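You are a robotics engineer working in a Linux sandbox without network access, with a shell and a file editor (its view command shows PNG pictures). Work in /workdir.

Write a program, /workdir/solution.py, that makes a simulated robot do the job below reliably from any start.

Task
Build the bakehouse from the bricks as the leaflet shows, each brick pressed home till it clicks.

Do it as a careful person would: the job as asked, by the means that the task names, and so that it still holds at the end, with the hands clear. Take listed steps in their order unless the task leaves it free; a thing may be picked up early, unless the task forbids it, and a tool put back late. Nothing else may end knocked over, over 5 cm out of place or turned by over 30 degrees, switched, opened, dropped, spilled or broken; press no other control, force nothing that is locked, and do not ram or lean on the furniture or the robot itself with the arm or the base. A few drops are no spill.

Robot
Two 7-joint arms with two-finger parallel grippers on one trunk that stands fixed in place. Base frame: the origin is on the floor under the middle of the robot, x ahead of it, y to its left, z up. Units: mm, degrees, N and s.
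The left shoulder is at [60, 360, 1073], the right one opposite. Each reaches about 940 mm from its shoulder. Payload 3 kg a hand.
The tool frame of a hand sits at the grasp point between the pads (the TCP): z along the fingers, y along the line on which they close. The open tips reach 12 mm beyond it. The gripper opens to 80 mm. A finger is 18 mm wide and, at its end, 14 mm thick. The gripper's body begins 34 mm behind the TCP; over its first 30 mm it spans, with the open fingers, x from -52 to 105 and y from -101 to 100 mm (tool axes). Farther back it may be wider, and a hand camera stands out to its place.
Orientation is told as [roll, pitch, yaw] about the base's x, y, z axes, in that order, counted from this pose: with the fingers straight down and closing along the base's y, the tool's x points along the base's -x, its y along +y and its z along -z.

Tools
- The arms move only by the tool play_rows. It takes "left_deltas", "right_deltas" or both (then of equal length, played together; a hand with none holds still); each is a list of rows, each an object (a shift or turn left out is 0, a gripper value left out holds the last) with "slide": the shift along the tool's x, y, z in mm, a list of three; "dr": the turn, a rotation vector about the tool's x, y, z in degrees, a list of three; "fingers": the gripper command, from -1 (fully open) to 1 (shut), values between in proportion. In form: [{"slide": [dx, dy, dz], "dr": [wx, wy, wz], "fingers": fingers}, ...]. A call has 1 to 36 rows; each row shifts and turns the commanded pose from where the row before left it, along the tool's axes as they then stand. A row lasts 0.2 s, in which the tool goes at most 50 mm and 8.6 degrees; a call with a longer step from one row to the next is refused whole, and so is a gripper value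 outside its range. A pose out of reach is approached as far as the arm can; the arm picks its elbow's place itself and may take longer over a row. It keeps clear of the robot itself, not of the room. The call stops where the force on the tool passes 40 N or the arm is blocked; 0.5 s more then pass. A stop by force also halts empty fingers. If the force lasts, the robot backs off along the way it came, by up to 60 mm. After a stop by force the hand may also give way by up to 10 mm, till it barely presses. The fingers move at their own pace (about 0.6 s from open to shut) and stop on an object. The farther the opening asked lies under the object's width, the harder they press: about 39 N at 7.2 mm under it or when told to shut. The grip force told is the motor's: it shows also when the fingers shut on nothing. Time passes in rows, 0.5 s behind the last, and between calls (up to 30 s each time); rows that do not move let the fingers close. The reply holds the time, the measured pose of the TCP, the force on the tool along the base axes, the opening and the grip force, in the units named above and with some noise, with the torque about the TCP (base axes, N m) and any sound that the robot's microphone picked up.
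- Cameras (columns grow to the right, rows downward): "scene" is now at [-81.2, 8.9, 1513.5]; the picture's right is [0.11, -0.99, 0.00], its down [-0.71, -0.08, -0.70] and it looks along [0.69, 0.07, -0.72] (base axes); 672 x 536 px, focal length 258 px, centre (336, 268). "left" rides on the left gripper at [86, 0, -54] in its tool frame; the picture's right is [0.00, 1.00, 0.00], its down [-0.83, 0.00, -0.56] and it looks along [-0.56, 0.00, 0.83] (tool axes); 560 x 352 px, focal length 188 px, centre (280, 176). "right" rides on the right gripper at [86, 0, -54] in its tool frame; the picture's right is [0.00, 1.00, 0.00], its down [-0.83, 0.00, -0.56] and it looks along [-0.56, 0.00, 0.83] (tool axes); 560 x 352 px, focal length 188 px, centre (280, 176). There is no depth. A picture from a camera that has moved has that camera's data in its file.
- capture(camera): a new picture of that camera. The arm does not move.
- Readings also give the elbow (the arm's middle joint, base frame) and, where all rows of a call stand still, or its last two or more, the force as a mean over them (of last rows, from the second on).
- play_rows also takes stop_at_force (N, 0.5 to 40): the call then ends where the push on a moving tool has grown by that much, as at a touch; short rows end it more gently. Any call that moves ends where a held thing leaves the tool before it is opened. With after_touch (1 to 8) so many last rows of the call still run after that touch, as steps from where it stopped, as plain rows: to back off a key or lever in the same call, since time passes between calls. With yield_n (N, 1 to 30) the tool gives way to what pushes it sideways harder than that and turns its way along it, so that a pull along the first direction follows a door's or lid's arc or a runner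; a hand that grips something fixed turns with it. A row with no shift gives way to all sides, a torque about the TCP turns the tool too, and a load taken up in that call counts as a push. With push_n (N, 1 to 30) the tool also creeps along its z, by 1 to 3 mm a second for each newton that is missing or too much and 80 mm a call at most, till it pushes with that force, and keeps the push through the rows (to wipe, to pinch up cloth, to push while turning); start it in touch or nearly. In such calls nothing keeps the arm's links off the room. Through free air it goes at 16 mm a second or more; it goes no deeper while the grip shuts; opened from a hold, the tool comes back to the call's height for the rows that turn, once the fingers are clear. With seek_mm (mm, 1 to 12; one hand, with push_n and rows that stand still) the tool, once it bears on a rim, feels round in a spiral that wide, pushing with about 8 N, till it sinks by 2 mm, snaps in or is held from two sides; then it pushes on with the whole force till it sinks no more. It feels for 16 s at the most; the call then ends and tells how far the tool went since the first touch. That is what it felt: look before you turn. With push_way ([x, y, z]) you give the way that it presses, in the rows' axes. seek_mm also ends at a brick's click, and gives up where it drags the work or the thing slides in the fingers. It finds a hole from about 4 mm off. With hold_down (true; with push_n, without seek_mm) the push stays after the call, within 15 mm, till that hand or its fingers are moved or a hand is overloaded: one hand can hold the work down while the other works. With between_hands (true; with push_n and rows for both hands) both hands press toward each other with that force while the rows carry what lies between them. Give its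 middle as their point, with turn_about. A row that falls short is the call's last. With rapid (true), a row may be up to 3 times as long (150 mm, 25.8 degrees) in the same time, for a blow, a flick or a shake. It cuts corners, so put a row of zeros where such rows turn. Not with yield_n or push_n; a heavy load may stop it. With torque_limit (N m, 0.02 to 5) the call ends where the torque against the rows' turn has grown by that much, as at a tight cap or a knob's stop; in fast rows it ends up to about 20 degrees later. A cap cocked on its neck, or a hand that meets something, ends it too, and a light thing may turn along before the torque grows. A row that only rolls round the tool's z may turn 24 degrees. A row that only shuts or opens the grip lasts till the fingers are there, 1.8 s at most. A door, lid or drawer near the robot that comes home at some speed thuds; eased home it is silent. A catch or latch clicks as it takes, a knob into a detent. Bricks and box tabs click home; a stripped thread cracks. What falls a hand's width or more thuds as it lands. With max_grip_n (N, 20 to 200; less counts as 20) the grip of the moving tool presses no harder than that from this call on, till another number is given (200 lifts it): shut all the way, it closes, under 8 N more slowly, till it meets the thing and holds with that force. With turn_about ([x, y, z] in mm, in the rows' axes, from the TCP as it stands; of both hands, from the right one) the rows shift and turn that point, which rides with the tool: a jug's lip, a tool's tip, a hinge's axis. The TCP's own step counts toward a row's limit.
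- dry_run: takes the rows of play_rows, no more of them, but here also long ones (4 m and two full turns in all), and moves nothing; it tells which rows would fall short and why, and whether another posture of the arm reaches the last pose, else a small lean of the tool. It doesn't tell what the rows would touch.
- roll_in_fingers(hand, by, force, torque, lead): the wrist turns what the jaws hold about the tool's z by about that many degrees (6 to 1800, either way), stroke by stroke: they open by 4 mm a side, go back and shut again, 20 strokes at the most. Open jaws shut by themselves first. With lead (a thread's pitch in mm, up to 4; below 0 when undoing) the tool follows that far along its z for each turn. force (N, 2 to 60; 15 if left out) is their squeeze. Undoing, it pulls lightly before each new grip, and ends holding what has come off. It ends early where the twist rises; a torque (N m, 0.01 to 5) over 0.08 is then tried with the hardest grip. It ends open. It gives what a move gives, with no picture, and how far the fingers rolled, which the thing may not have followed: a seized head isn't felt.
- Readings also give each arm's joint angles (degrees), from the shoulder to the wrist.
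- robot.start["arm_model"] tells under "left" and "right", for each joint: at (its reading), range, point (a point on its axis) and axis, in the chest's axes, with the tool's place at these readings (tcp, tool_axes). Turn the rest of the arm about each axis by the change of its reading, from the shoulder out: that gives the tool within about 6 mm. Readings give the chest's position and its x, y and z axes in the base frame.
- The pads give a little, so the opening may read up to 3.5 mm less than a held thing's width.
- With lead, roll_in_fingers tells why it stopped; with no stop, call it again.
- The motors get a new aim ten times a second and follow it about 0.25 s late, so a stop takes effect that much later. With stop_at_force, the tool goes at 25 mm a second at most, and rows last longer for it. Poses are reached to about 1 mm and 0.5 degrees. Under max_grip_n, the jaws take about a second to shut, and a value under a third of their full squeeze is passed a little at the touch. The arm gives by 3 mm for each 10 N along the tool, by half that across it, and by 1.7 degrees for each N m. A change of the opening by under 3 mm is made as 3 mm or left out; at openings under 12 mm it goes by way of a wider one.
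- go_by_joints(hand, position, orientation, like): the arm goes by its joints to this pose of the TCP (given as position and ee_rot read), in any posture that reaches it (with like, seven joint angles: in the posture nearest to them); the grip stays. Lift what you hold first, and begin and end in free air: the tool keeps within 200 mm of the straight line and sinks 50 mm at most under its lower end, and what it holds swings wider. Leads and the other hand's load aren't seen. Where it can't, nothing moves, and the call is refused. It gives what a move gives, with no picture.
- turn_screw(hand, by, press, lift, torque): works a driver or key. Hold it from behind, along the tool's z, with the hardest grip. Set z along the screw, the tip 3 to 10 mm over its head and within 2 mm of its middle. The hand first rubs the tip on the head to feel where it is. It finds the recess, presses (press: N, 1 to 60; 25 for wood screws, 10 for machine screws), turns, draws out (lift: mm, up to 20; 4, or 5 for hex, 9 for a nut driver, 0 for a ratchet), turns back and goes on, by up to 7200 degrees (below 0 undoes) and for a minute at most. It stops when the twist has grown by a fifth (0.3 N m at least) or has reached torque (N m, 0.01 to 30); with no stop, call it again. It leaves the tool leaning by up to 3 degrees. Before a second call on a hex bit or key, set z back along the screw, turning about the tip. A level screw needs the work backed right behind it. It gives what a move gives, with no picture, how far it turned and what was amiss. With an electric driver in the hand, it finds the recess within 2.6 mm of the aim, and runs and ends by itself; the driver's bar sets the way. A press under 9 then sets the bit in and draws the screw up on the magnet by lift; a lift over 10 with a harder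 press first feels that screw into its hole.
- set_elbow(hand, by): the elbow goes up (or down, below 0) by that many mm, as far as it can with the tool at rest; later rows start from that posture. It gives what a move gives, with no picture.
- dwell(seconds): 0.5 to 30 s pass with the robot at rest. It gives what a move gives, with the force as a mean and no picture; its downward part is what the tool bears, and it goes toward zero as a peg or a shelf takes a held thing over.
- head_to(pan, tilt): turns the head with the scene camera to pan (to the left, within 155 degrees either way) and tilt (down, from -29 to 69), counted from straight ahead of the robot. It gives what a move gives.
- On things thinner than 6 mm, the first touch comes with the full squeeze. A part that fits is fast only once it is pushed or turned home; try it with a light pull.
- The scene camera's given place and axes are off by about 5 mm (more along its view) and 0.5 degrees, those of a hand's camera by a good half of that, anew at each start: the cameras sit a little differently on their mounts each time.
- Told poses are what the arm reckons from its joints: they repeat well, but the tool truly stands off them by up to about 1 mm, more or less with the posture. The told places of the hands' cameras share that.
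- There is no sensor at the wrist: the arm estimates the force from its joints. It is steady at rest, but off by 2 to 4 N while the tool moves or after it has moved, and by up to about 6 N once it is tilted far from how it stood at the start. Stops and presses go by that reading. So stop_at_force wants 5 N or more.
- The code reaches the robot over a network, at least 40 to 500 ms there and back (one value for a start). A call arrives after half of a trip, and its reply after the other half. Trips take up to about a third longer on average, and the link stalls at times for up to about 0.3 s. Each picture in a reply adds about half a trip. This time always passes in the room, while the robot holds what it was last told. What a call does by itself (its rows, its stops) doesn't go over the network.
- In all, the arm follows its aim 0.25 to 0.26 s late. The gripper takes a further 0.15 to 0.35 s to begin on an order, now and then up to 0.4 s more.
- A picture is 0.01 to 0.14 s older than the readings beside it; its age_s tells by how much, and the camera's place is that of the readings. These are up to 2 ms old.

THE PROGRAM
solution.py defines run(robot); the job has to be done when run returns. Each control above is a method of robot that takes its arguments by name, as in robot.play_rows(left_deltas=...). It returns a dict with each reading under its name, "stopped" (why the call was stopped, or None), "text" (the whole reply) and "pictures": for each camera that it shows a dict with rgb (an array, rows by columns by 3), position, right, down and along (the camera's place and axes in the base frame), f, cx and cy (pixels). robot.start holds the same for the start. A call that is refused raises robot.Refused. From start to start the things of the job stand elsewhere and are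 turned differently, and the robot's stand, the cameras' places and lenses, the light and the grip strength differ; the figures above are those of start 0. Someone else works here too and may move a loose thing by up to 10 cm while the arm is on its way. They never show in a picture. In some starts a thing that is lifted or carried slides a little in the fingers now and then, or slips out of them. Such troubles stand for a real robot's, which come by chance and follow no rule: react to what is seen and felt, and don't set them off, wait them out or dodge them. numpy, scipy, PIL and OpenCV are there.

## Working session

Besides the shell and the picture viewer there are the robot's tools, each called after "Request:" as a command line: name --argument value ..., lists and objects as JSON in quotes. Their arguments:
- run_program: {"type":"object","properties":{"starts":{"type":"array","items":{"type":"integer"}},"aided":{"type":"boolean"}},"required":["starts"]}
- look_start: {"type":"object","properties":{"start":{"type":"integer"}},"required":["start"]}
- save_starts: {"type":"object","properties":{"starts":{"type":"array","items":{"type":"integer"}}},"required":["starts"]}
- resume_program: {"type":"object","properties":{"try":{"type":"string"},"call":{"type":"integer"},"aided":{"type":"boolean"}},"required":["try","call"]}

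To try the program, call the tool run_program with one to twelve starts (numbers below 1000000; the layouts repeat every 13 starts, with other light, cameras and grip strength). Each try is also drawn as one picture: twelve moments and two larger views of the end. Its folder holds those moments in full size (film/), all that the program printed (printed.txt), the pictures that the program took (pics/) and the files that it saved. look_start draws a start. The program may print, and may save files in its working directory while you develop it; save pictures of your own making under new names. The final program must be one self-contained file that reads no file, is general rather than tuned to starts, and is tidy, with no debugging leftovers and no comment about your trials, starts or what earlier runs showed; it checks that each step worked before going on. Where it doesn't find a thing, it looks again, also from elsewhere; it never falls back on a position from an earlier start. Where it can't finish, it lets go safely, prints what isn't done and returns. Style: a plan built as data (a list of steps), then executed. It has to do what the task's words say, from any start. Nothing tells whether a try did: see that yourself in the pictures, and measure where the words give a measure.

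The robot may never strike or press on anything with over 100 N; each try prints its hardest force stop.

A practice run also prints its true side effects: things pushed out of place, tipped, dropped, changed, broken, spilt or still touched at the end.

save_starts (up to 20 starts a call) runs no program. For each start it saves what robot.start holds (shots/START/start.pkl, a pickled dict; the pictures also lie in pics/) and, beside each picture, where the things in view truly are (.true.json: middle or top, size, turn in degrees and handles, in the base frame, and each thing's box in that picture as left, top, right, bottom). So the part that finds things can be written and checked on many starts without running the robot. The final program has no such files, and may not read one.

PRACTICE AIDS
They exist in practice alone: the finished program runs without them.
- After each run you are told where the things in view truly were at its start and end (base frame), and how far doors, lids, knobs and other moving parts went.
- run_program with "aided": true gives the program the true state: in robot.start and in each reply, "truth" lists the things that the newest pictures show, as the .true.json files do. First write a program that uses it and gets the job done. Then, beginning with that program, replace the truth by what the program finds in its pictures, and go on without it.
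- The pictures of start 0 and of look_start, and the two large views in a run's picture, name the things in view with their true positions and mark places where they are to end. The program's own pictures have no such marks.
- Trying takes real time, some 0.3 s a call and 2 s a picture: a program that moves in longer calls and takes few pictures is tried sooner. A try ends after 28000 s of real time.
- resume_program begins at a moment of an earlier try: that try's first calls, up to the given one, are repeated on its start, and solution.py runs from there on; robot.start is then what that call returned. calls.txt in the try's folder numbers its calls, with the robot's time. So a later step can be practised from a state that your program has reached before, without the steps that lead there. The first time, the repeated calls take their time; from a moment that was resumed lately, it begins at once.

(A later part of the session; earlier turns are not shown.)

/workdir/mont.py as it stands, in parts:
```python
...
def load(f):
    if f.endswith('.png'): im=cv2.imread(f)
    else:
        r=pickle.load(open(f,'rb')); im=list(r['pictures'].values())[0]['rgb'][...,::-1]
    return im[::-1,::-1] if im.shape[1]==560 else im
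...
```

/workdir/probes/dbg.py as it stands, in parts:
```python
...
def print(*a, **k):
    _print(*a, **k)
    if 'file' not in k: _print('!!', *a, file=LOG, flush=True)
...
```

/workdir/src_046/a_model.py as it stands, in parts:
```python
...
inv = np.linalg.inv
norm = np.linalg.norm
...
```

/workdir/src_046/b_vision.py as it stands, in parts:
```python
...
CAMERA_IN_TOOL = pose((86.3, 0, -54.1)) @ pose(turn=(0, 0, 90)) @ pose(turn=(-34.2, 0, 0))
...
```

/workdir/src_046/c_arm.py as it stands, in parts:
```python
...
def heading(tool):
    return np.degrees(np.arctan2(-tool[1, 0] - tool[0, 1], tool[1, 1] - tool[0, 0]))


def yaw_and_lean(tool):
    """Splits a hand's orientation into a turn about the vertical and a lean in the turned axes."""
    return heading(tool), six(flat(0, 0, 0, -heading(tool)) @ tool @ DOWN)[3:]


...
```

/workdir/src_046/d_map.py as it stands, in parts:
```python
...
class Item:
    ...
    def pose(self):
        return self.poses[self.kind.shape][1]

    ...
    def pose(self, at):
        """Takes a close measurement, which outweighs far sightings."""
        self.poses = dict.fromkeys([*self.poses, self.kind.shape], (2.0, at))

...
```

Request:
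run_program --starts '[300,301,302,303,304,305,306,307,308,309,310,311]'

```text
start 300: the program ran to its end; ended at 1035 s after 532 calls; force stops 1, the hardest at 42 N; side effects: none; picture: runs/046_start300/film.png
truly, at the start (base frame, mm): green base plate middle [782.0, -127.0, 745.0], turned 109.0 degrees; orange two-by-two building plate middle [647.0, 123.0, 745.0], turned 143.0 degrees; grey two-by-two brick middle [855.0, -332.0, 752.0], turned 49.0 degrees; grey two-by-two brick middle [868.0, -437.0, 752.0], turned 93.0 degrees; white two-by-six arch brick middle [659.0, 377.0, 752.0], turned 144.0 degrees; white two-by-two brick middle [644.0, -225.0, 752.0], turned -91.0 degrees; white two-by-two brick middle [916.0, 300.0, 752.0], turned 174.0 degrees; brown two-by-eight building plate middle [778.0, 90.0, 745.0], turned 25.0 degrees; red two-by-two brick middle [696.0, 11.0, 752.0], turned -170.0 degrees; red two-by-three sloped brick middle [618.0, 5.0, 752.0], turned -77.0 degrees; red two-by-three sloped brick middle [716.0, -453.0, 752.0], turned -24.0 degrees; black two-by-two brick middle [745.0, -349.0, 752.0], turned 173.0 degrees; brown two-by-two brick middle [626.0, 231.0, 752.0], turned 109.0 degrees; yellow two-by-two sloped brick middle [662.0, -111.0, 752.0], turned -177.0 degrees; white round brick middle [580.0, 153.0, 752.0], turned -88.0 degrees
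truly, at the end (base frame, mm): green base plate middle [733.0, -5.0, 745.0], turned 110.0 degrees; orange two-by-two building plate middle [743.0, 15.0, 752.0], turned 110.0 degrees; grey two-by-two brick middle [732.0, 45.0, 758.0], turned 20.0 degrees; grey two-by-two brick middle [754.0, -15.0, 758.0], turned 20.0 degrees; white two-by-six arch brick middle [743.0, 15.0, 777.0], turned 110.0 degrees; white two-by-two brick middle [732.0, 45.0, 797.0], turned -70.0 degrees; white two-by-two brick middle [754.0, -15.0, 796.0], turned -160.0 degrees; brown two-by-eight building plate middle [743.0, 15.0, 809.0], turned -70.0 degrees; red two-by-two brick middle [743.0, 15.0, 822.0], turned -160.0 degrees; red two-by-three sloped brick middle [729.0, 53.0, 822.0], turned 110.0 degrees; red two-by-three sloped brick middle [757.0, -22.0, 822.0], turned -70.0 degrees; black two-by-two brick middle [743.0, 15.0, 841.0], turned 20.0 degrees; brown two-by-two brick middle [725.0, -77.0, 758.0], turned -70.0 degrees; yellow two-by-two sloped brick middle [725.0, -77.0, 777.0], turned -70.0 degrees; white round brick middle [753.0, 10.0, 861.0], turned -96.0 degrees
Trying again, since the black brick has left the fingers.
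Standing the fallen black brick up.

start 301: the program ran to its end; ended at 962 s after 491 calls; force stops 0; side effects: none; picture: runs/046_start301/film.png
truly, at the start (base frame, mm): green base plate middle [749.0, -118.0, 745.0], turned 90.0 degrees; orange two-by-two building plate middle [738.0, 216.0, 745.0], turned 73.0 degrees; grey two-by-two brick middle [887.0, -268.0, 752.0], turned 36.0 degrees; grey two-by-two brick middle [727.0, -347.0, 752.0], turned 41.0 degrees; white two-by-six arch brick middle [888.0, -133.0, 752.0], turned -75.0 degrees; white two-by-two brick middle [616.0, -310.0, 752.0], turned -132.0 degrees; white two-by-two brick middle [655.0, 27.0, 752.0], turned 174.0 degrees; brown two-by-eight building plate middle [910.0, 169.0, 745.0], turned 153.0 degrees; red two-by-two brick middle [801.0, -406.0, 752.0], turned 173.0 degrees; red two-by-three sloped brick middle [680.0, -425.0, 752.0], turned 115.0 degrees; red two-by-three sloped brick middle [603.0, -415.0, 752.0], turned 1.0 degrees; black two-by-two brick middle [650.0, -501.0, 752.0], turned 97.0 degrees; brown two-by-two brick middle [659.0, 263.0, 752.0], turned 10.0 degrees; yellow two-by-two sloped brick middle [689.0, -264.0, 752.0], turned -67.0 degrees; white round brick middle [796.0, 190.0, 752.0], turned -148.0 degrees
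truly, at the end (base frame, mm): green base plate middle [670.0, -102.0, 745.0], turned 91.0 degrees; orange two-by-two building plate middle [686.0, -86.0, 752.0], turned 1.0 degrees; grey two-by-two brick middle [686.0, -118.0, 758.0], turned 91.0 degrees; grey two-by-two brick middle [685.0, -54.0, 758.0], turned 91.0 degrees; white two-by-six arch brick middle [686.0, -86.0, 777.0], turned -89.0 degrees; white two-by-two brick middle [686.0, -118.0, 797.0], turned -89.0 degrees; white two-by-two brick middle [685.0, -54.0, 797.0], turned -179.0 degrees; brown two-by-eight building plate middle [686.0, -86.0, 809.0], turned -89.0 degrees; red two-by-two brick middle [686.0, -86.0, 822.0], turned -89.0 degrees; red two-by-three sloped brick middle [685.0, -46.0, 822.0], turned 91.0 degrees; red two-by-three sloped brick middle [687.0, -126.0, 822.0], turned -89.0 degrees; black two-by-two brick middle [686.0, -86.0, 841.0], turned 92.0 degrees; brown two-by-two brick middle [640.0, -167.0, 758.0], turned -179.0 degrees; yellow two-by-two sloped brick middle [640.0, -167.0, 777.0], turned -89.0 degrees; white round brick middle [694.0, -94.0, 861.0], turned -175.0 degrees
Trying again, since the red slope has left the fingers.

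start 302: the program ran to its end; ended at 931 s after 477 calls; force stops 0; side effects: none; picture: runs/046_start302/film.png
truly, at the start (base frame, mm): green base plate middle [715.0, 6.0, 745.0], turned -6.0 degrees; orange two-by-two building plate middle [669.0, 259.0, 745.0], turned 178.0 degrees; grey two-by-two brick middle [628.0, -456.0, 752.0], turned -81.0 degrees; grey two-by-two brick middle [730.0, -133.0, 752.0], turned -87.0 degrees; white two-by-six arch brick middle [619.0, 354.0, 752.0], turned -90.0 degrees; white two-by-two brick middle [722.0, -220.0, 752.0], turned -178.0 degrees; white two-by-two brick middle [787.0, 298.0, 752.0], turned 47.0 degrees; brown two-by-eight building plate middle [821.0, 155.0, 745.0], turned 164.0 degrees; red two-by-two brick middle [877.0, -172.0, 752.0], turned -152.0 degrees; red two-by-three sloped brick middle [855.0, -241.0, 752.0], turned 144.0 degrees; red two-by-three sloped brick middle [925.0, -285.0, 752.0], turned -97.0 degrees; black two-by-two brick middle [647.0, -334.0, 752.0], turned 69.0 degrees; brown two-by-two brick middle [612.0, 202.0, 752.0], turned -44.0 degrees; yellow two-by-two sloped brick middle [934.0, -492.0, 752.0], turned 133.0 degrees; white round brick middle [583.0, -1.0, 752.0], turned 141.0 degrees
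truly, at the end (base frame, mm): green base plate middle [677.0, -84.0, 745.0], turned -5.0 degrees; orange two-by-two building plate middle [662.0, -67.0, 752.0], turned 85.0 degrees; grey two-by-two brick middle [694.0, -70.0, 758.0], turned 175.0 degrees; grey two-by-two brick middle [630.0, -64.0, 758.0], turned -95.0 degrees; white two-by-six arch brick middle [662.0, -67.0, 777.0], turned -5.0 degrees; white two-by-two brick middle [630.0, -64.0, 797.0], turned 175.0 degrees; white two-by-two brick middle [694.0, -70.0, 797.0], turned 85.0 degrees; brown two-by-eight building plate middle [662.0, -67.0, 809.0], turned 175.0 degrees; red two-by-two brick middle [662.0, -67.0, 822.0], turned 85.0 degrees; red two-by-three sloped brick middle [622.0, -64.0, 822.0], turned 175.0 degrees; red two-by-three sloped brick middle [702.0, -71.0, 822.0], turned -5.0 degrees; black two-by-two brick middle [662.0, -67.0, 841.0], turned 175.0 degrees; brown two-by-two brick middle [738.0, -122.0, 758.0], turned 85.0 degrees; yellow two-by-two sloped brick middle [738.0, -122.0, 777.0], turned -5.0 degrees; white round brick middle [671.0, -60.0, 861.0], turned 105.0 degrees

start 303: the program ran to its end; ended at 1441 s after 676 calls; force stops 0; side effects: none; picture: runs/046_start303/film.png
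truly, at the start (base frame, mm): green base plate middle [829.0, 22.0, 745.0], turned 178.0 degrees; orange two-by-two building plate middle [694.0, 166.0, 745.0], turned 158.0 degrees; grey two-by-two brick middle [837.0, -356.0, 752.0], turned -84.0 degrees; grey two-by-two brick middle [751.0, -163.0, 752.0], turned 7.0 degrees; white two-by-six arch brick middle [711.0, 376.0, 752.0], turned -107.0 degrees; white two-by-two brick middle [678.0, 29.0, 752.0], turned -42.0 degrees; white two-by-two brick middle [757.0, 145.0, 752.0], turned 32.0 degrees; brown two-by-eight building plate middle [883.0, 362.0, 745.0], turned -31.0 degrees; red two-by-two brick middle [597.0, -86.0, 752.0], turned 153.0 degrees; red two-by-three sloped brick middle [782.0, -102.0, 752.0], turned 133.0 degrees; red two-by-three sloped brick middle [672.0, -220.0, 752.0], turned 155.0 degrees; black two-by-two brick middle [748.0, -407.0, 752.0], turned -19.0 degrees; brown two-by-two brick middle [668.0, -59.0, 752.0], turned 14.0 degrees; yellow two-by-two sloped brick middle [686.0, -346.0, 752.0], turned 46.0 degrees; white round brick middle [611.0, 166.0, 752.0], turned -23.0 degrees
truly, at the end (base frame, mm): green base plate middle [678.0, -202.0, 745.0], turned -180.0 degrees; orange two-by-two building plate middle [662.0, -186.0, 752.0], turned -180.0 degrees; grey two-by-two brick middle [694.0, -186.0, 758.0], turned -90.0 degrees; grey two-by-two brick middle [630.0, -186.0, 758.0], turned -90.0 degrees; white two-by-six arch brick middle [662.0, -186.0, 777.0], turned -180.0 degrees; white two-by-two brick middle [630.0, -186.0, 797.0], turned 0.0 degrees; white two-by-two brick middle [694.0, -186.0, 797.0], turned 0.0 degrees; brown two-by-eight building plate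 middle [662.0, -186.0, 809.0], turned -180.0 degrees; red two-by-two brick middle [662.0, -186.0, 822.0], turned -180.0 degrees; red two-by-three sloped brick middle [702.0, -185.0, 822.0], turned 0.0 degrees; red two-by-three sloped brick middle [622.0, -186.0, 822.0], turned -180.0 degrees; black two-by-two brick middle [662.0, -186.0, 841.0], turned 90.0 degrees; brown two-by-two brick middle [742.0, -233.0, 758.0], turned -90.0 degrees; yellow two-by-two sloped brick middle [742.0, -233.0, 777.0], turned 0.0 degrees; white round brick middle [670.0, -178.0, 861.0], turned -5.0 degrees
Trying again, since the orange plate has left the fingers.
Standing the fallen orange plate up.
Trying again, since the long brown plate has left the fingers.

start 304: the program ran to its end; ended at 1416 s after 697 calls; force stops 0; side effects: none; picture: runs/046_start304/film.png
truly, at the start (base frame, mm): green base plate middle [780.0, 56.0, 745.0], turned 99.0 degrees; orange two-by-two building plate middle [632.0, 403.0, 745.0], turned -156.0 degrees; grey two-by-two brick middle [759.0, -250.0, 752.0], turned 58.0 degrees; grey two-by-two brick middle [759.0, -74.0, 752.0], turned 80.0 degrees; white two-by-six arch brick middle [614.0, 223.0, 752.0], turned 129.0 degrees; white two-by-two brick middle [690.0, -165.0, 752.0], turned 6.0 degrees; white two-by-two brick middle [768.0, 498.0, 752.0], turned 110.0 degrees; brown two-by-eight building plate middle [752.0, 285.0, 745.0], turned -165.0 degrees; red two-by-two brick middle [885.0, -116.0, 752.0], turned 146.0 degrees; red two-by-three sloped brick middle [628.0, -181.0, 752.0], turned -156.0 degrees; red two-by-three sloped brick middle [668.0, -4.0, 752.0], turned -42.0 degrees; black two-by-two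 brick middle [646.0, -292.0, 752.0], turned 172.0 degrees; brown two-by-two brick middle [706.0, 205.0, 752.0], turned -157.0 degrees; yellow two-by-two sloped brick middle [601.0, -99.0, 752.0], turned 65.0 degrees; white round brick middle [626.0, 82.0, 752.0], turned -172.0 degrees
truly, at the end (base frame, mm): green base plate middle [719.0, -5.0, 745.0], turned 101.0 degrees; orange two-by-two building plate middle [732.0, 14.0, 752.0], turned -169.0 degrees; grey two-by-two brick middle [738.0, -17.0, 758.0], turned -169.0 degrees; grey two-by-two brick middle [726.0, 45.0, 758.0], turned -169.0 degrees; white two-by-six arch brick middle [732.0, 14.0, 777.0], turned 101.0 degrees; white two-by-two brick middle [726.0, 45.0, 797.0], turned 101.0 degrees; white two-by-two brick middle [738.0, -18.0, 797.0], turned 101.0 degrees; brown two-by-eight building plate middle [732.0, 14.0, 809.0], turned 101.0 degrees; red two-by-two brick middle [732.0, 14.0, 822.0], turned -169.0 degrees; red two-by-three sloped brick middle [739.0, -25.0, 822.0], turned -79.0 degrees; red two-by-three sloped brick middle [725.0, 53.0, 822.0], turned 101.0 degrees; black two-by-two brick middle [732.0, 14.0, 841.0], turned -169.0 degrees; brown two-by-two brick middle [700.0, -74.0, 758.0], turned 101.0 degrees; yellow two-by-two sloped brick middle [700.0, -74.0, 777.0], turned -79.0 degrees; white round brick middle [742.0, 8.0, 861.0], turned 102.0 degrees
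Trying again, since the red slope has left the fingers.
Not sure: 1 of the parts weren't heard to click.

start 305: the program ran to its end; ended at 920 s after 466 calls; force stops 0; side effects: none; picture: runs/046_start305/film.png
truly, at the start (base frame, mm): green base plate middle [842.0, -20.0, 745.0], turned -46.0 degrees; orange two-by-two building plate middle [587.0, 161.0, 745.0], turned -74.0 degrees; grey two-by-two brick middle [688.0, -9.0, 752.0], turned -145.0 degrees; grey two-by-two brick middle [606.0, 87.0, 752.0], turned -68.0 degrees; white two-by-six arch brick middle [715.0, 186.0, 752.0], turned 96.0 degrees; white two-by-two brick middle [685.0, -218.0, 752.0], turned -176.0 degrees; white two-by-two brick middle [656.0, 143.0, 752.0], turned 162.0 degrees; brown two-by-eight building plate middle [824.0, 214.0, 745.0], turned -143.0 degrees; red two-by-two brick middle [819.0, -372.0, 752.0], turned 155.0 degrees; red two-by-three sloped brick middle [618.0, -109.0, 752.0], turned 18.0 degrees; red two-by-three sloped brick middle [610.0, -39.0, 752.0], turned -97.0 degrees; black two-by-two brick middle [710.0, -135.0, 752.0], turned -29.0 degrees; brown two-by-two brick middle [717.0, 393.0, 752.0], turned -102.0 degrees; yellow two-by-two sloped brick middle [676.0, -387.0, 752.0], turned -152.0 degrees; white round brick middle [766.0, 117.0, 752.0], turned -82.0 degrees
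truly, at the end (base frame, mm): green base plate middle [725.0, 0.0, 745.0], turned -48.0 degrees; orange two-by-two building plate middle [726.0, 23.0, 752.0], turned -48.0 degrees; grey two-by-two brick middle [747.0, -1.0, 758.0], turned -138.0 degrees; grey two-by-two brick middle [704.0, 47.0, 758.0], turned 42.0 degrees; white two-by-six arch brick middle [726.0, 23.0, 777.0], turned 132.0 degrees; white two-by-two brick middle [747.0, -1.0, 796.0], turned -138.0 degrees; white two-by-two brick middle [704.0, 47.0, 797.0], turned 132.0 degrees; brown two-by-eight building plate middle [726.0, 23.0, 809.0], turned -48.0 degrees; red two-by-two brick middle [726.0, 23.0, 822.0], turned -138.0 degrees; red two-by-three sloped brick middle [753.0, -7.0, 822.0], turned -48.0 degrees; red two-by-three sloped brick middle [699.0, 53.0, 822.0], turned 132.0 degrees; black two-by-two brick middle [726.0, 23.0, 841.0], turned -48.0 degrees; brown two-by-two brick middle [744.0, -69.0, 758.0], turned 42.0 degrees; yellow two-by-two sloped brick middle [744.0, -69.0, 777.0], turned -48.0 degrees; white round brick middle [737.0, 22.0, 861.0], turned -25.0 degrees

start 306: the program ran to its end; ended at 1416 s after 641 calls; force stops 1, the hardest at 40 N; side effects: none; picture: runs/046_start306/film.png
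truly, at the start (base frame, mm): green base plate middle [800.0, 67.0, 745.0], turned 8.0 degrees; orange two-by-two building plate middle [629.0, -95.0, 745.0], turned 36.0 degrees; grey two-by-two brick middle [785.0, -42.0, 752.0], turned 177.0 degrees; grey two-by-two brick middle [675.0, -18.0, 752.0], turned -178.0 degrees; white two-by-six arch brick middle [770.0, 209.0, 752.0], turned 26.0 degrees; white two-by-two brick middle [811.0, -415.0, 752.0], turned 148.0 degrees; white two-by-two brick middle [624.0, 298.0, 752.0], turned -159.0 degrees; brown two-by-eight building plate middle [643.0, 480.0, 745.0], turned 149.0 degrees; red two-by-two brick middle [729.0, -153.0, 752.0], turned -163.0 degrees; red two-by-three sloped brick middle [699.0, -329.0, 752.0], turned -151.0 degrees; red two-by-three sloped brick middle [615.0, 56.0, 752.0], turned -172.0 degrees; black two-by-two brick middle [923.0, -196.0, 752.0], turned -108.0 degrees; brown two-by-two brick middle [862.0, 304.0, 752.0], turned 170.0 degrees; yellow two-by-two sloped brick middle [612.0, -20.0, 752.0], turned -172.0 degrees; white round brick middle [579.0, 245.0, 752.0], turned 117.0 degrees
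truly, at the end (base frame, mm): green base plate middle [665.0, 115.0, 745.0], turned 8.0 degrees; orange two-by-two building plate middle [647.0, 128.0, 752.0], turned 98.0 degrees; grey two-by-two brick middle [678.0, 133.0, 758.0], turned -172.0 degrees; grey two-by-two brick middle [615.0, 124.0, 758.0], turned 8.0 degrees; white two-by-six arch brick middle [647.0, 128.0, 777.0], turned 8.0 degrees; white two-by-two brick middle [678.0, 133.0, 796.0], turned -172.0 degrees; white two-by-two brick middle [615.0, 124.0, 797.0], turned 98.0 degrees; brown two-by-eight building plate middle [647.0, 128.0, 809.0], turned -172.0 degrees; red two-by-two brick middle [647.0, 128.0, 822.0], turned -172.0 degrees; red two-by-three sloped brick middle [686.0, 134.0, 822.0], turned 8.0 degrees; red two-by-three sloped brick middle [607.0, 123.0, 822.0], turned -172.0 degrees; black two-by-two brick middle [647.0, 128.0, 841.0], turned -82.0 degrees; brown two-by-two brick middle [732.0, 92.0, 758.0], turned 8.0 degrees; yellow two-by-two sloped brick middle [732.0, 92.0, 777.0], turned 8.0 degrees; white round brick middle [654.0, 137.0, 860.0], turned 165.0 degrees
Trying again, since the orange plate has left the fingers.
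Standing the fallen orange plate up.
Trying again, since the orange plate has left the fingers.
Trying again, since the yellow slope has left the fingers.

start 307: the program ran to its end; ended at 849 s after 454 calls; force stops 0; side effects: none; picture: runs/046_start307/film.png
truly, at the start (base frame, mm): green base plate middle [820.0, 190.0, 745.0], turned -174.0 degrees; orange two-by-two building plate middle [773.0, -35.0, 745.0], turned -166.0 degrees; grey two-by-two brick middle [844.0, -19.0, 752.0], turned -93.0 degrees; grey two-by-two brick middle [809.0, -305.0, 752.0], turned 44.0 degrees; white two-by-six arch brick middle [716.0, 393.0, 752.0], turned 86.0 degrees; white two-by-two brick middle [740.0, 46.0, 752.0], turned 101.0 degrees; white two-by-two brick middle [670.0, 280.0, 752.0], turned -146.0 degrees; brown two-by-eight building plate middle [630.0, 392.0, 745.0], turned -108.0 degrees; red two-by-two brick middle [809.0, -226.0, 752.0], turned 79.0 degrees; red two-by-three sloped brick middle [696.0, -251.0, 752.0], turned -122.0 degrees; red two-by-three sloped brick middle [611.0, -166.0, 752.0], turned -151.0 degrees; black two-by-two brick middle [879.0, 39.0, 752.0], turned -58.0 degrees; brown two-by-two brick middle [657.0, 178.0, 752.0], turned -162.0 degrees; yellow two-by-two sloped brick middle [792.0, -104.0, 752.0], turned -39.0 degrees; white round brick middle [887.0, 390.0, 752.0], turned -136.0 degrees
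truly, at the end (base frame, mm): green base plate middle [664.0, 155.0, 745.0], turned -173.0 degrees; orange two-by-two building plate middle [646.0, 169.0, 752.0], turned -173.0 degrees; grey two-by-two brick middle [614.0, 165.0, 758.0], turned -83.0 degrees; grey two-by-two brick middle [678.0, 172.0, 758.0], turned 97.0 degrees; white two-by-six arch brick middle [646.0, 169.0, 777.0], turned -173.0 degrees; white two-by-two brick middle [678.0, 172.0, 797.0], turned -173.0 degrees; white two-by-two brick middle [614.0, 165.0, 797.0], turned 97.0 degrees; brown two-by-eight building plate middle [646.0, 169.0, 809.0], turned 7.0 degrees; red two-by-two brick middle [646.0, 169.0, 822.0], turned -173.0 degrees; red two-by-three sloped brick middle [686.0, 174.0, 822.0], turned 7.0 degrees; red two-by-three sloped brick middle [606.0, 164.0, 822.0], turned -173.0 degrees; black two-by-two brick middle [646.0, 169.0, 841.0], turned -83.0 degrees; brown two-by-two brick middle [731.0, 131.0, 758.0], turned -173.0 degrees; yellow two-by-two sloped brick middle [731.0, 131.0, 777.0], turned 7.0 degrees; white round brick middle [653.0, 177.0, 861.0], turned -26.0 degrees

start 308: the program ran to its end; ended at 1049 s after 477 calls; force stops 0; side effects: none; picture: runs/046_start308/film.png
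truly, at the start (base frame, mm): green base plate middle [629.0, -289.0, 745.0], turned -90.0 degrees; orange two-by-two building plate middle [832.0, 298.0, 745.0], turned -47.0 degrees; grey two-by-two brick middle [595.0, -432.0, 752.0], turned -100.0 degrees; grey two-by-two brick middle [778.0, -80.0, 752.0], turned 114.0 degrees; white two-by-six arch brick middle [831.0, 5.0, 752.0], turned 52.0 degrees; white two-by-two brick middle [786.0, -281.0, 752.0], turned -147.0 degrees; white two-by-two brick middle [695.0, 239.0, 752.0], turned 61.0 degrees; brown two-by-eight building plate middle [643.0, 361.0, 745.0], turned 93.0 degrees; red two-by-two brick middle [654.0, -521.0, 752.0], turned 6.0 degrees; red two-by-three sloped brick middle [706.0, -99.0, 752.0], turned 135.0 degrees; red two-by-three sloped brick middle [798.0, -192.0, 752.0], turned 15.0 degrees; black two-by-two brick middle [759.0, -525.0, 752.0], turned -67.0 degrees; brown two-by-two brick middle [748.0, 51.0, 752.0], turned -133.0 degrees; yellow two-by-two sloped brick middle [861.0, -451.0, 752.0], turned -35.0 degrees; white round brick middle [588.0, -52.0, 752.0], turned 157.0 degrees
truly, at the end (base frame, mm): green base plate middle [672.0, -116.0, 745.0], turned -89.0 degrees; orange two-by-two building plate middle [688.0, -99.0, 752.0], turned 1.0 degrees; grey two-by-two brick middle [689.0, -131.0, 758.0], turned -89.0 degrees; grey two-by-two brick middle [687.0, -67.0, 758.0], turned -179.0 degrees; white two-by-six arch brick middle [688.0, -99.0, 777.0], turned 91.0 degrees; white two-by-two brick middle [687.0, -67.0, 797.0], turned -179.0 degrees; white two-by-two brick middle [689.0, -131.0, 797.0], turned 1.0 degrees; brown two-by-eight building plate middle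 [688.0, -99.0, 809.0], turned 91.0 degrees; red two-by-two brick middle [688.0, -99.0, 822.0], turned 91.0 degrees; red two-by-three sloped brick middle [689.0, -139.0, 822.0], turned -89.0 degrees; red two-by-three sloped brick middle [687.0, -59.0, 822.0], turned 91.0 degrees; black two-by-two brick middle [688.0, -99.0, 841.0], turned 1.0 degrees; brown two-by-two brick middle [641.0, -180.0, 758.0], turned -179.0 degrees; yellow two-by-two sloped brick middle [641.0, -180.0, 777.0], turned -89.0 degrees; white round brick middle [696.0, -107.0, 861.0], turned -147.0 degrees

start 309: the program ran to its end; ended at 1025 s after 507 calls; force stops 0; side effects: none; picture: runs/046_start309/film.png
truly, at the start (base frame, mm): green base plate middle [797.0, 141.0, 745.0], turned -26.0 degrees; orange two-by-two building plate middle [620.0, 339.0, 745.0], turned -104.0 degrees; grey two-by-two brick middle [859.0, -395.0, 752.0], turned 80.0 degrees; grey two-by-two brick middle [813.0, -36.0, 752.0], turned -142.0 degrees; white two-by-six arch brick middle [754.0, -155.0, 752.0], turned 104.0 degrees; white two-by-two brick middle [673.0, -25.0, 752.0], turned -83.0 degrees; white two-by-two brick middle [665.0, 245.0, 752.0], turned -7.0 degrees; brown two-by-eight building plate middle [775.0, 345.0, 745.0], turned -7.0 degrees; red two-by-two brick middle [668.0, -232.0, 752.0], turned -131.0 degrees; red two-by-three sloped brick middle [605.0, 115.0, 752.0], turned 112.0 degrees; red two-by-three sloped brick middle [731.0, -354.0, 752.0], turned -80.0 degrees; black two-by-two brick middle [886.0, -44.0, 752.0], turned 74.0 degrees; brown two-by-two brick middle [598.0, 44.0, 752.0], turned -174.0 degrees; yellow two-by-two sloped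 brick middle [852.0, -264.0, 752.0], turned -26.0 degrees; white round brick middle [620.0, -70.0, 752.0], turned -102.0 degrees
truly, at the end (base frame, mm): green base plate middle [675.0, 21.0, 745.0], turned -26.0 degrees; orange two-by-two building plate middle [667.0, 42.0, 752.0], turned -116.0 degrees; grey two-by-two brick middle [696.0, 28.0, 758.0], turned 64.0 degrees; grey two-by-two brick middle [639.0, 57.0, 758.0], turned -26.0 degrees; white two-by-six arch brick middle [667.0, 42.0, 777.0], turned 154.0 degrees; white two-by-two brick middle [639.0, 57.0, 797.0], turned -116.0 degrees; white two-by-two brick middle [696.0, 28.0, 797.0], turned 64.0 degrees; brown two-by-eight building plate middle [667.0, 42.0, 809.0], turned -26.0 degrees; red two-by-two brick middle [667.0, 42.0, 822.0], turned 154.0 degrees; red two-by-three sloped brick middle [631.0, 60.0, 822.0], turned 154.0 degrees; red two-by-three sloped brick middle [703.0, 25.0, 822.0], turned -26.0 degrees; black two-by-two brick middle [667.0, 42.0, 841.0], turned -26.0 degrees; brown two-by-two brick middle [718.0, -36.0, 758.0], turned 64.0 degrees; yellow two-by-two sloped brick middle [718.0, -36.0, 777.0], turned -26.0 degrees; white round brick middle [678.0, 46.0, 861.0], turned -67.0 degrees

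start 310: the program ran to its end; ended at 925 s after 473 calls; force stops 0; side effects: none; picture: runs/046_start310/film.png
truly, at the start (base frame, mm): green base plate middle [800.0, -92.0, 745.0], turned 136.0 degrees; orange two-by-two building plate middle [788.0, 176.0, 745.0], turned 21.0 degrees; grey two-by-two brick middle [658.0, -24.0, 752.0], turned 164.0 degrees; grey two-by-two brick middle [656.0, -105.0, 752.0], turned -80.0 degrees; white two-by-six arch brick middle [803.0, 434.0, 752.0], turned 31.0 degrees; white two-by-two brick middle [692.0, -384.0, 752.0], turned -48.0 degrees; white two-by-two brick middle [737.0, 41.0, 752.0], turned -56.0 degrees; brown two-by-eight building plate middle [626.0, 174.0, 745.0], turned -97.0 degrees; red two-by-two brick middle [733.0, -322.0, 752.0], turned 131.0 degrees; red two-by-three sloped brick middle [595.0, -130.0, 752.0], turned 12.0 degrees; red two-by-three sloped brick middle [850.0, -318.0, 752.0], turned -14.0 degrees; black two-by-two brick middle [743.0, -229.0, 752.0], turned -60.0 degrees; brown two-by-two brick middle [634.0, 361.0, 752.0], turned 4.0 degrees; yellow two-by-two sloped brick middle [665.0, -262.0, 752.0], turned -47.0 degrees; white round brick middle [770.0, 279.0, 752.0], turned -31.0 degrees
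truly, at the end (base frame, mm): green base plate middle [683.0, 7.0, 745.0], turned 136.0 degrees; orange two-by-two building plate middle [682.0, 30.0, 752.0], turned -44.0 degrees; grey two-by-two brick middle [705.0, 8.0, 758.0], turned 136.0 degrees; grey two-by-two brick middle [659.0, 52.0, 758.0], turned 46.0 degrees; white two-by-six arch brick middle [682.0, 30.0, 777.0], turned -44.0 degrees; white two-by-two brick middle [705.0, 8.0, 797.0], turned 46.0 degrees; white two-by-two brick middle [659.0, 52.0, 796.0], turned 46.0 degrees; brown two-by-eight building plate middle [682.0, 30.0, 809.0], turned -44.0 degrees; red two-by-two brick middle [682.0, 30.0, 822.0], turned 136.0 degrees; red two-by-three sloped brick middle [654.0, 58.0, 822.0], turned 136.0 degrees; red two-by-three sloped brick middle [711.0, 2.0, 822.0], turned -44.0 degrees; black two-by-two brick middle [682.0, 30.0, 841.0], turned -44.0 degrees; brown two-by-two brick middle [707.0, -60.0, 758.0], turned -134.0 degrees; yellow two-by-two sloped brick middle [707.0, -60.0, 777.0], turned -44.0 degrees; white round brick middle [694.0, 30.0, 861.0], turned -5.0 degrees

start 311: the program ran to its end; ended at 1447 s after 597 calls; force stops 0; side effects: none; picture: runs/046_start311/film.png
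truly, at the start (base frame, mm): green base plate middle [871.0, 118.0, 745.0], turned 123.0 degrees; orange two-by-two building plate middle [807.0, 526.0, 745.0], turned 18.0 degrees; grey two-by-two brick middle [656.0, -116.0, 752.0], turned -38.0 degrees; grey two-by-two brick middle [740.0, -309.0, 752.0], turned 176.0 degrees; white two-by-six arch brick middle [848.0, -53.0, 752.0], turned 24.0 degrees; white two-by-two brick middle [738.0, -219.0, 752.0], turned 101.0 degrees; white two-by-two brick middle [694.0, 290.0, 752.0], turned -2.0 degrees; brown two-by-eight building plate middle [633.0, 165.0, 745.0], turned 91.0 degrees; red two-by-two brick middle [747.0, -118.0, 752.0], turned 87.0 degrees; red two-by-three sloped brick middle [696.0, -44.0, 752.0], turned 135.0 degrees; red two-by-three sloped brick middle [680.0, -269.0, 752.0], turned 97.0 degrees; black two-by-two brick middle [750.0, 117.0, 752.0], turned 150.0 degrees; brown two-by-two brick middle [690.0, 186.0, 752.0], turned -119.0 degrees; yellow two-by-two sloped brick middle [592.0, -258.0, 752.0], turned 165.0 degrees; white round brick middle [837.0, 275.0, 752.0], turned 12.0 degrees
truly, at the end (base frame, mm): green base plate middle [713.0, 16.0, 745.0], turned 121.0 degrees; orange two-by-two building plate middle [719.0, 38.0, 752.0], turned 31.0 degrees; grey two-by-two brick middle [702.0, 65.0, 758.0], turned -59.0 degrees; grey two-by-two brick middle [735.0, 10.0, 758.0], turned -59.0 degrees; white two-by-six arch brick middle [719.0, 38.0, 777.0], turned -59.0 degrees; white two-by-two brick middle [702.0, 65.0, 797.0], turned -149.0 degrees; white two-by-two brick middle [735.0, 10.0, 796.0], turned 31.0 degrees; brown two-by-eight building plate middle [719.0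, 38.0, 809.0], turned 121.0 degrees; red two-by-two brick middle [719.0, 38.0, 822.0], turned 121.0 degrees; red two-by-three sloped brick middle [698.0, 72.0, 822.0], turned 121.0 degrees; red two-by-three sloped brick middle [739.0, 4.0, 822.0], turned -59.0 degrees; black two-by-two brick middle [719.0, 38.0, 841.0], turned -149.0 degrees; brown two-by-two brick middle [718.0, -55.0, 758.0], turned -149.0 degrees; yellow two-by-two sloped brick middle [718.0, -56.0, 777.0], turned -59.0 degrees; white round brick middle [730.0, 35.0, 861.0], turned -55.0 degrees
```

```bash
cd /workdir; ls runs/046_start304 | head; ls runs/046_start304/pics | wc -l; sed -n 1,12p runs/046_start304/calls.txt | cut -c1-250; grep -n -i -E "click|pop|thud|left the|stopped" runs/046_start304/calls.txt | cut -c1-220 | head -80
```

```text
calls.txt
film
film.png
pics
printed.txt
solution.py
288
1 1.5 s play_rows
2 3.6 s go_by_joints
3 4.5 s play_rows
4 6.8 s go_by_joints
5 7.9 s play_rows
6 15.8 s play_rows
7 15.9 s capture
8 18.9 s play_rows
9 18.9 s capture
10 22.2 s play_rows
11 22.2 s capture
12 25.1 s play_rows
```

View /workdir/runs/046_start304/film.png

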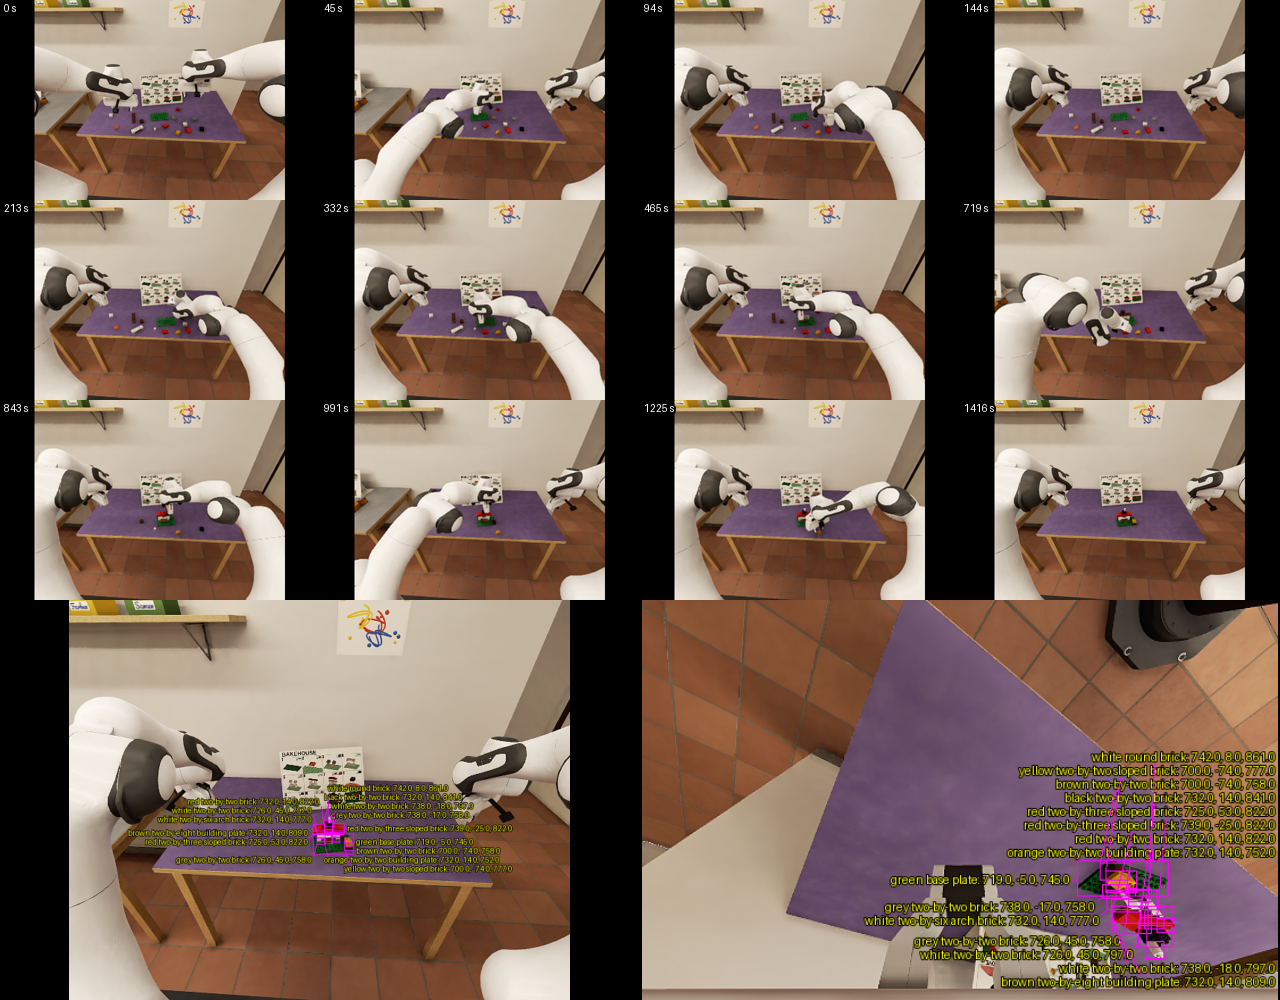

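```bash
cd /workdir; export OMP_NUM_THREADS=1; ls runs/046_start304/pics | head -8; cat runs/046_start304/pics/$(ls runs/046_start304/pics | grep json | sed -n 20p); cat > t55.py <<'P'
from dev import *
import os
d='/workdir/runs/'+sys.argv[1]
calls=[l.split() for l in open(d+'/calls.txt')]
caps=[c for c in calls if c[-1]=='capture']
fs=sorted(glob.glob(d+'/pics/*.json'))
fs=[f for f in fs if not os.path.basename(f).startswith('000')]
prev=0
for f,c in zip(fs,caps):
    p=json.load(open(f))
    g=lambda *k:[p[x] for x in k if x in p][0]
    axes=np.stack([g('right'),g('down'),g('along')],1)
    t=pose(g('position'),Rotation.from_matrix(axes).as_rotvec(degrees=True))@inv(CAMERA_IN_TOOL)
    print(os.path.basename(f)[:-5],'c',c[0],'+%d'%(int(c[0])-prev),c[1],t[:3,3].round(),round(heading(t)),round(norm(yaw_and_lean(t)[1])))
    prev=int(c[0])
P
python t55.py 046_start304 | sed -n 36,150p
```

```text
000_left.json
000_left.png
000_right.json
000_right.png
000_scene.json
000_scene.png
009_left.json
009_left.png
{"position": [684.9, -173.3, 929.5], "right": [-0.8837, 0.468, -0.007], "down": [0.4662, 0.8813, 0.0774], "along": [0.0424, 0.0651, -0.9969], "f": 187.9, "cx": 280.0, "cy": 176.0, "age_s": 0.054}147_left c 118 +3 253.2 [633. 402. 811.] -66 0
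152_left c 123 +5 260.5 [631. 403. 789.] -66 0
154_left c 125 +2 264.2 [734.  17. 791.] -80 0
158_left c 128 +3 268.5 [734.  17. 768.] -80 1
169_left c 138 +10 284.1 [733.  16. 762.] -80 0
174_left c 143 +5 290.4 [734.  16. 825.] -80 0
183_right c 151 +8 309.2 [ 766. -150.  815.] -10 0
189_right c 156 +5 316.3 [ 765. -151.  792.] -10 0
191_right c 158 +2 320.8 [725.  48. 796.] 100 0
194_right c 161 +3 326.6 [727.  48. 772.] 100 0
208_right c 173 +12 350.6 [ 759. -249.  814.] -33 0
213_right c 178 +5 358.0 [ 760. -251.  794.] -33 0
215_right c 180 +2 363.2 [739. -18. 797.] 99 0
218_right c 183 +3 368.2 [740. -16. 773.] 99 0
233_left c 196 +13 393.2 [616. 224. 808.] -51 0
238_left c 201 +5 400.6 [613. 222. 793.] -51 0
240_left c 203 +2 403.9 [733.  14. 815.] -80 0
243_left c 206 +3 409.1 [733.  15. 791.] -80 0
254_right c 216 +10 429.8 [ 692. -165.  812.] 6 0
259_right c 221 +5 437.1 [ 691. -166.  794.] 5 0
262_right c 223 +2 441.5 [727.  46. 834.] 99 0
265_right c 226 +3 448.1 [733.  48. 810.] 100 0
279_right c 239 +13 469.2 [733.  49. 876.] 100 0
290_left c 249 +10 492.0 [765. 495. 812.] -72 0
295_left c 254 +5 498.9 [768. 497. 794.] -69 0
297_left c 256 +2 503.3 [743. -17. 835.] -81 0
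300_left c 259 +3 508.9 [743. -17. 814.] -80 1
310_left c 268 +9 527.2 [757. 285. 803.] 15 0
315_left c 273 +5 534.8 [752. 285. 788.] 15 0
317_left c 275 +2 539.2 [737.  18. 849.] -80 0
320_left c 278 +3 544.4 [738.  17. 828.] -80 0
335_right c 292 +14 572.8 [ 832. -105.  813.] 146 15
341_right c 297 +5 580.2 [ 844. -114.  796.] 146 15
343_right c 299 +2 583.4 [735.  16. 863.] -170 15
346_right c 302 +3 589.0 [734.  16. 843.] -170 17
356_right c 311 +9 609.8 [599.   3. 811.] -71 0
361_right c 316 +5 617.6 [600.   3. 791.] -72 0
366_right c 321 +5 629.4 [574. -17. 916.] -146 35
368_right c 323 +2 632.0 [690. -22. 941.] -152 35
372_left c 326 +3 648.0 [655. 493. 914.] -168 35
374_left c 328 +2 650.8 [668. 319. 915.] 176 35
376_left c 330 +2 653.8 [641. 152. 915.] 160 35
379_right c 333 +3 665.8 [ 654. -495.  916.] 167 35
381_right c 335 +2 668.5 [ 668. -321.  915.] -176 35
383_right c 337 +2 671.4 [ 642. -153.  916.] -160 35
387_left c 340 +3 684.7 [567.  23. 840.] 147 30
389_left c 342 +2 687.1 [608.  -5. 818.] 141 0
391_left c 344 +2 690.3 [562.  -7. 840.] -169 30
393_left c 346 +2 693.3 [606.   9. 818.] -124 0
395_left c 348 +2 696.2 [608. -37. 841.] -78 30
397_left c 350 +2 699.2 [592.   7. 818.] -33 0
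399_left c 352 +2 703.2 [595.  -7. 818.] 61 1
403_left c 355 +3 719.8 [565.  44. 838.] 148 30
406_left c 358 +3 723.0 [609.  18. 815.] 143 0
408_left c 360 +2 726.1 [563.  15. 837.] -167 30
410_left c 362 +2 729.3 [606.  32. 814.] -122 0
412_left c 364 +2 732.2 [609. -14. 837.] -77 30
414_left c 366 +2 735.2 [592.  29. 814.] -32 0
416_left c 368 +2 739.2 [596.  15. 815.] 63 0
419_right c 371 +3 749.8 [599.   3. 812.] -72 0
425_right c 376 +5 757.7 [601.   1. 791.] -72 0
427_right c 378 +2 764.0 [732.  55. 858.] 100 1
430_right c 381 +3 769.8 [731.  54. 833.] 100 0
444_right c 394 +13 797.5 [731.  55. 856.] 100 0
447_right c 397 +3 805.6 [729.  52. 833.] 100 0
459_right c 409 +12 826.7 [ 633. -180.  812.] 24 0
464_right c 414 +5 833.9 [ 633. -181.  790.] 24 0
467_right c 417 +3 838.5 [742. -22. 858.] 100 0
471_right c 420 +3 844.9 [742. -20. 833.] 100 0
483_right c 432 +12 865.1 [ 649. -294.  812.] 83 0
488_right c 437 +5 871.9 [ 647. -293.  793.] 82 0
490_right c 439 +2 875.8 [737.  15. 880.] 100 0
493_right c 442 +3 882.5 [736.  15. 856.] 101 0
510_left c 458 +16 920.1 [713. 191. 812.] -67 15
515_left c 463 +5 927.3 [705. 205. 795.] -67 15
517_left c 465 +2 932.8 [701. -73. 799.] -170 15
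521_left c 468 +3 942.5 [700. -73. 774.] -170 15
530_left c 477 +9 963.2 [628.  81. 812.] -1 0
535_left c 482 +5 970.4 [626.  82. 794.] 7 0
537_left c 484 +2 974.7 [745.  10. 898.] -79 0
540_left c 487 +3 980.9 [744.  10. 875.] -80 0
551_left c 497 +10 997.7 [745.   9. 938.] -80 0
559_left c 505 +8 1013.3 [743.   9. 939.] -80 0
568_left c 514 +9 1029.6 [742.   8. 938.] -79 0
578_left c 523 +9 1049.3 [699. -72. 836.] 11 0
588_left c 533 +10 1074.5 [741. -39. 892.] -79 0
597_left c 542 +9 1094.2 [722.  68. 890.] -79 0
607_left c 551 +9 1112.1 [741.   7. 940.] -79 0
616_left c 560 +9 1131.6 [699. -73. 837.] 11 0
625_left c 569 +9 1154.5 [742. -40. 891.] -80 0
635_left c 578 +9 1175.7 [723.  67. 892.] -79 0
645_right c 588 +10 1201.3 [ 602. -100.  811.] 65 0
650_right c 593 +5 1208.5 [602. -99. 791.] 66 0
652_right c 595 +2 1210.9 [ 600. -105.  786.] 36 0
658_right c 601 +6 1223.1 [616. -94. 823.] -145 15
664_right c 606 +5 1230.1 [ 604. -103.  792.] -145 15
666_right c 608 +2 1235.0 [699. -78. 816.] 101 15
669_right c 611 +3 1241.5 [700. -79. 791.] 100 15
684_right c 626 +15 1270.8 [700. -68. 857.] 100 0
693_right c 635 +9 1288.4 [743.   8. 939.] 101 0
703_right c 644 +9 1306.1 [743. -39. 893.] 101 0
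712_right c 653 +9 1324.1 [723.  66. 893.] 101 0
721_right c 662 +9 1342.9 [699. -69. 858.] 101 0
730_right c 671 +9 1360.4 [743.   6. 940.] 101 0
740_right c 680 +9 1378.3 [743. -40. 892.] 101 0
749_right c 689 +9 1396.0 [722.  67. 892.] 101 0
```

```bash
cd /workdir; cmp solution.py work/final_046.py && echo same; wc -l solution.py; ls; ls src
```

```text
same
2218 solution.py
__pycache__
build.sh
col.py
colrows.pkl
dev.py
drops.json
ed.py
geo.py
gm.py
lib0.py
mont.py
pics
probes
rectleaf.py
resume.txt
round_rows.pkl
runs
seatdata.py
seg.py
shots
simplan.py
solution.py
src
src_024
src_026
src_031
src_033
src_034
src_036
src_038
src_044
src_046
st.py
start0
t1.py
t10.py
t11.py
t12.py
t13.py
t14.py
t15.py
t16.py
t17.py
t18.py
t19.py
t2.py
t20.py
t21.py
t22.py
t23.py
t24.py
t25.py
t26.py
t27.py
t28.py
t29.py
t3.py
t30.py
t31.py
t32.py
t33.py
t34.py
t35.py
t36.py
t37.py
t38.py
t39.py
t4.py
t40.py
t41.py
t42.py
t43.py
t44.py
t45.py
t46.py
t47.py
t48.py
t49.py
t5.py
t50.py
t51.py
t52.py
t53.py
t54.py
t55.py
t6.py
t7.py
t8.py
t9.py
vis0.py
work
a_model.py
b_vision.py
c_arm.py
d_map.py
e_planner.py
f_builder.py
```

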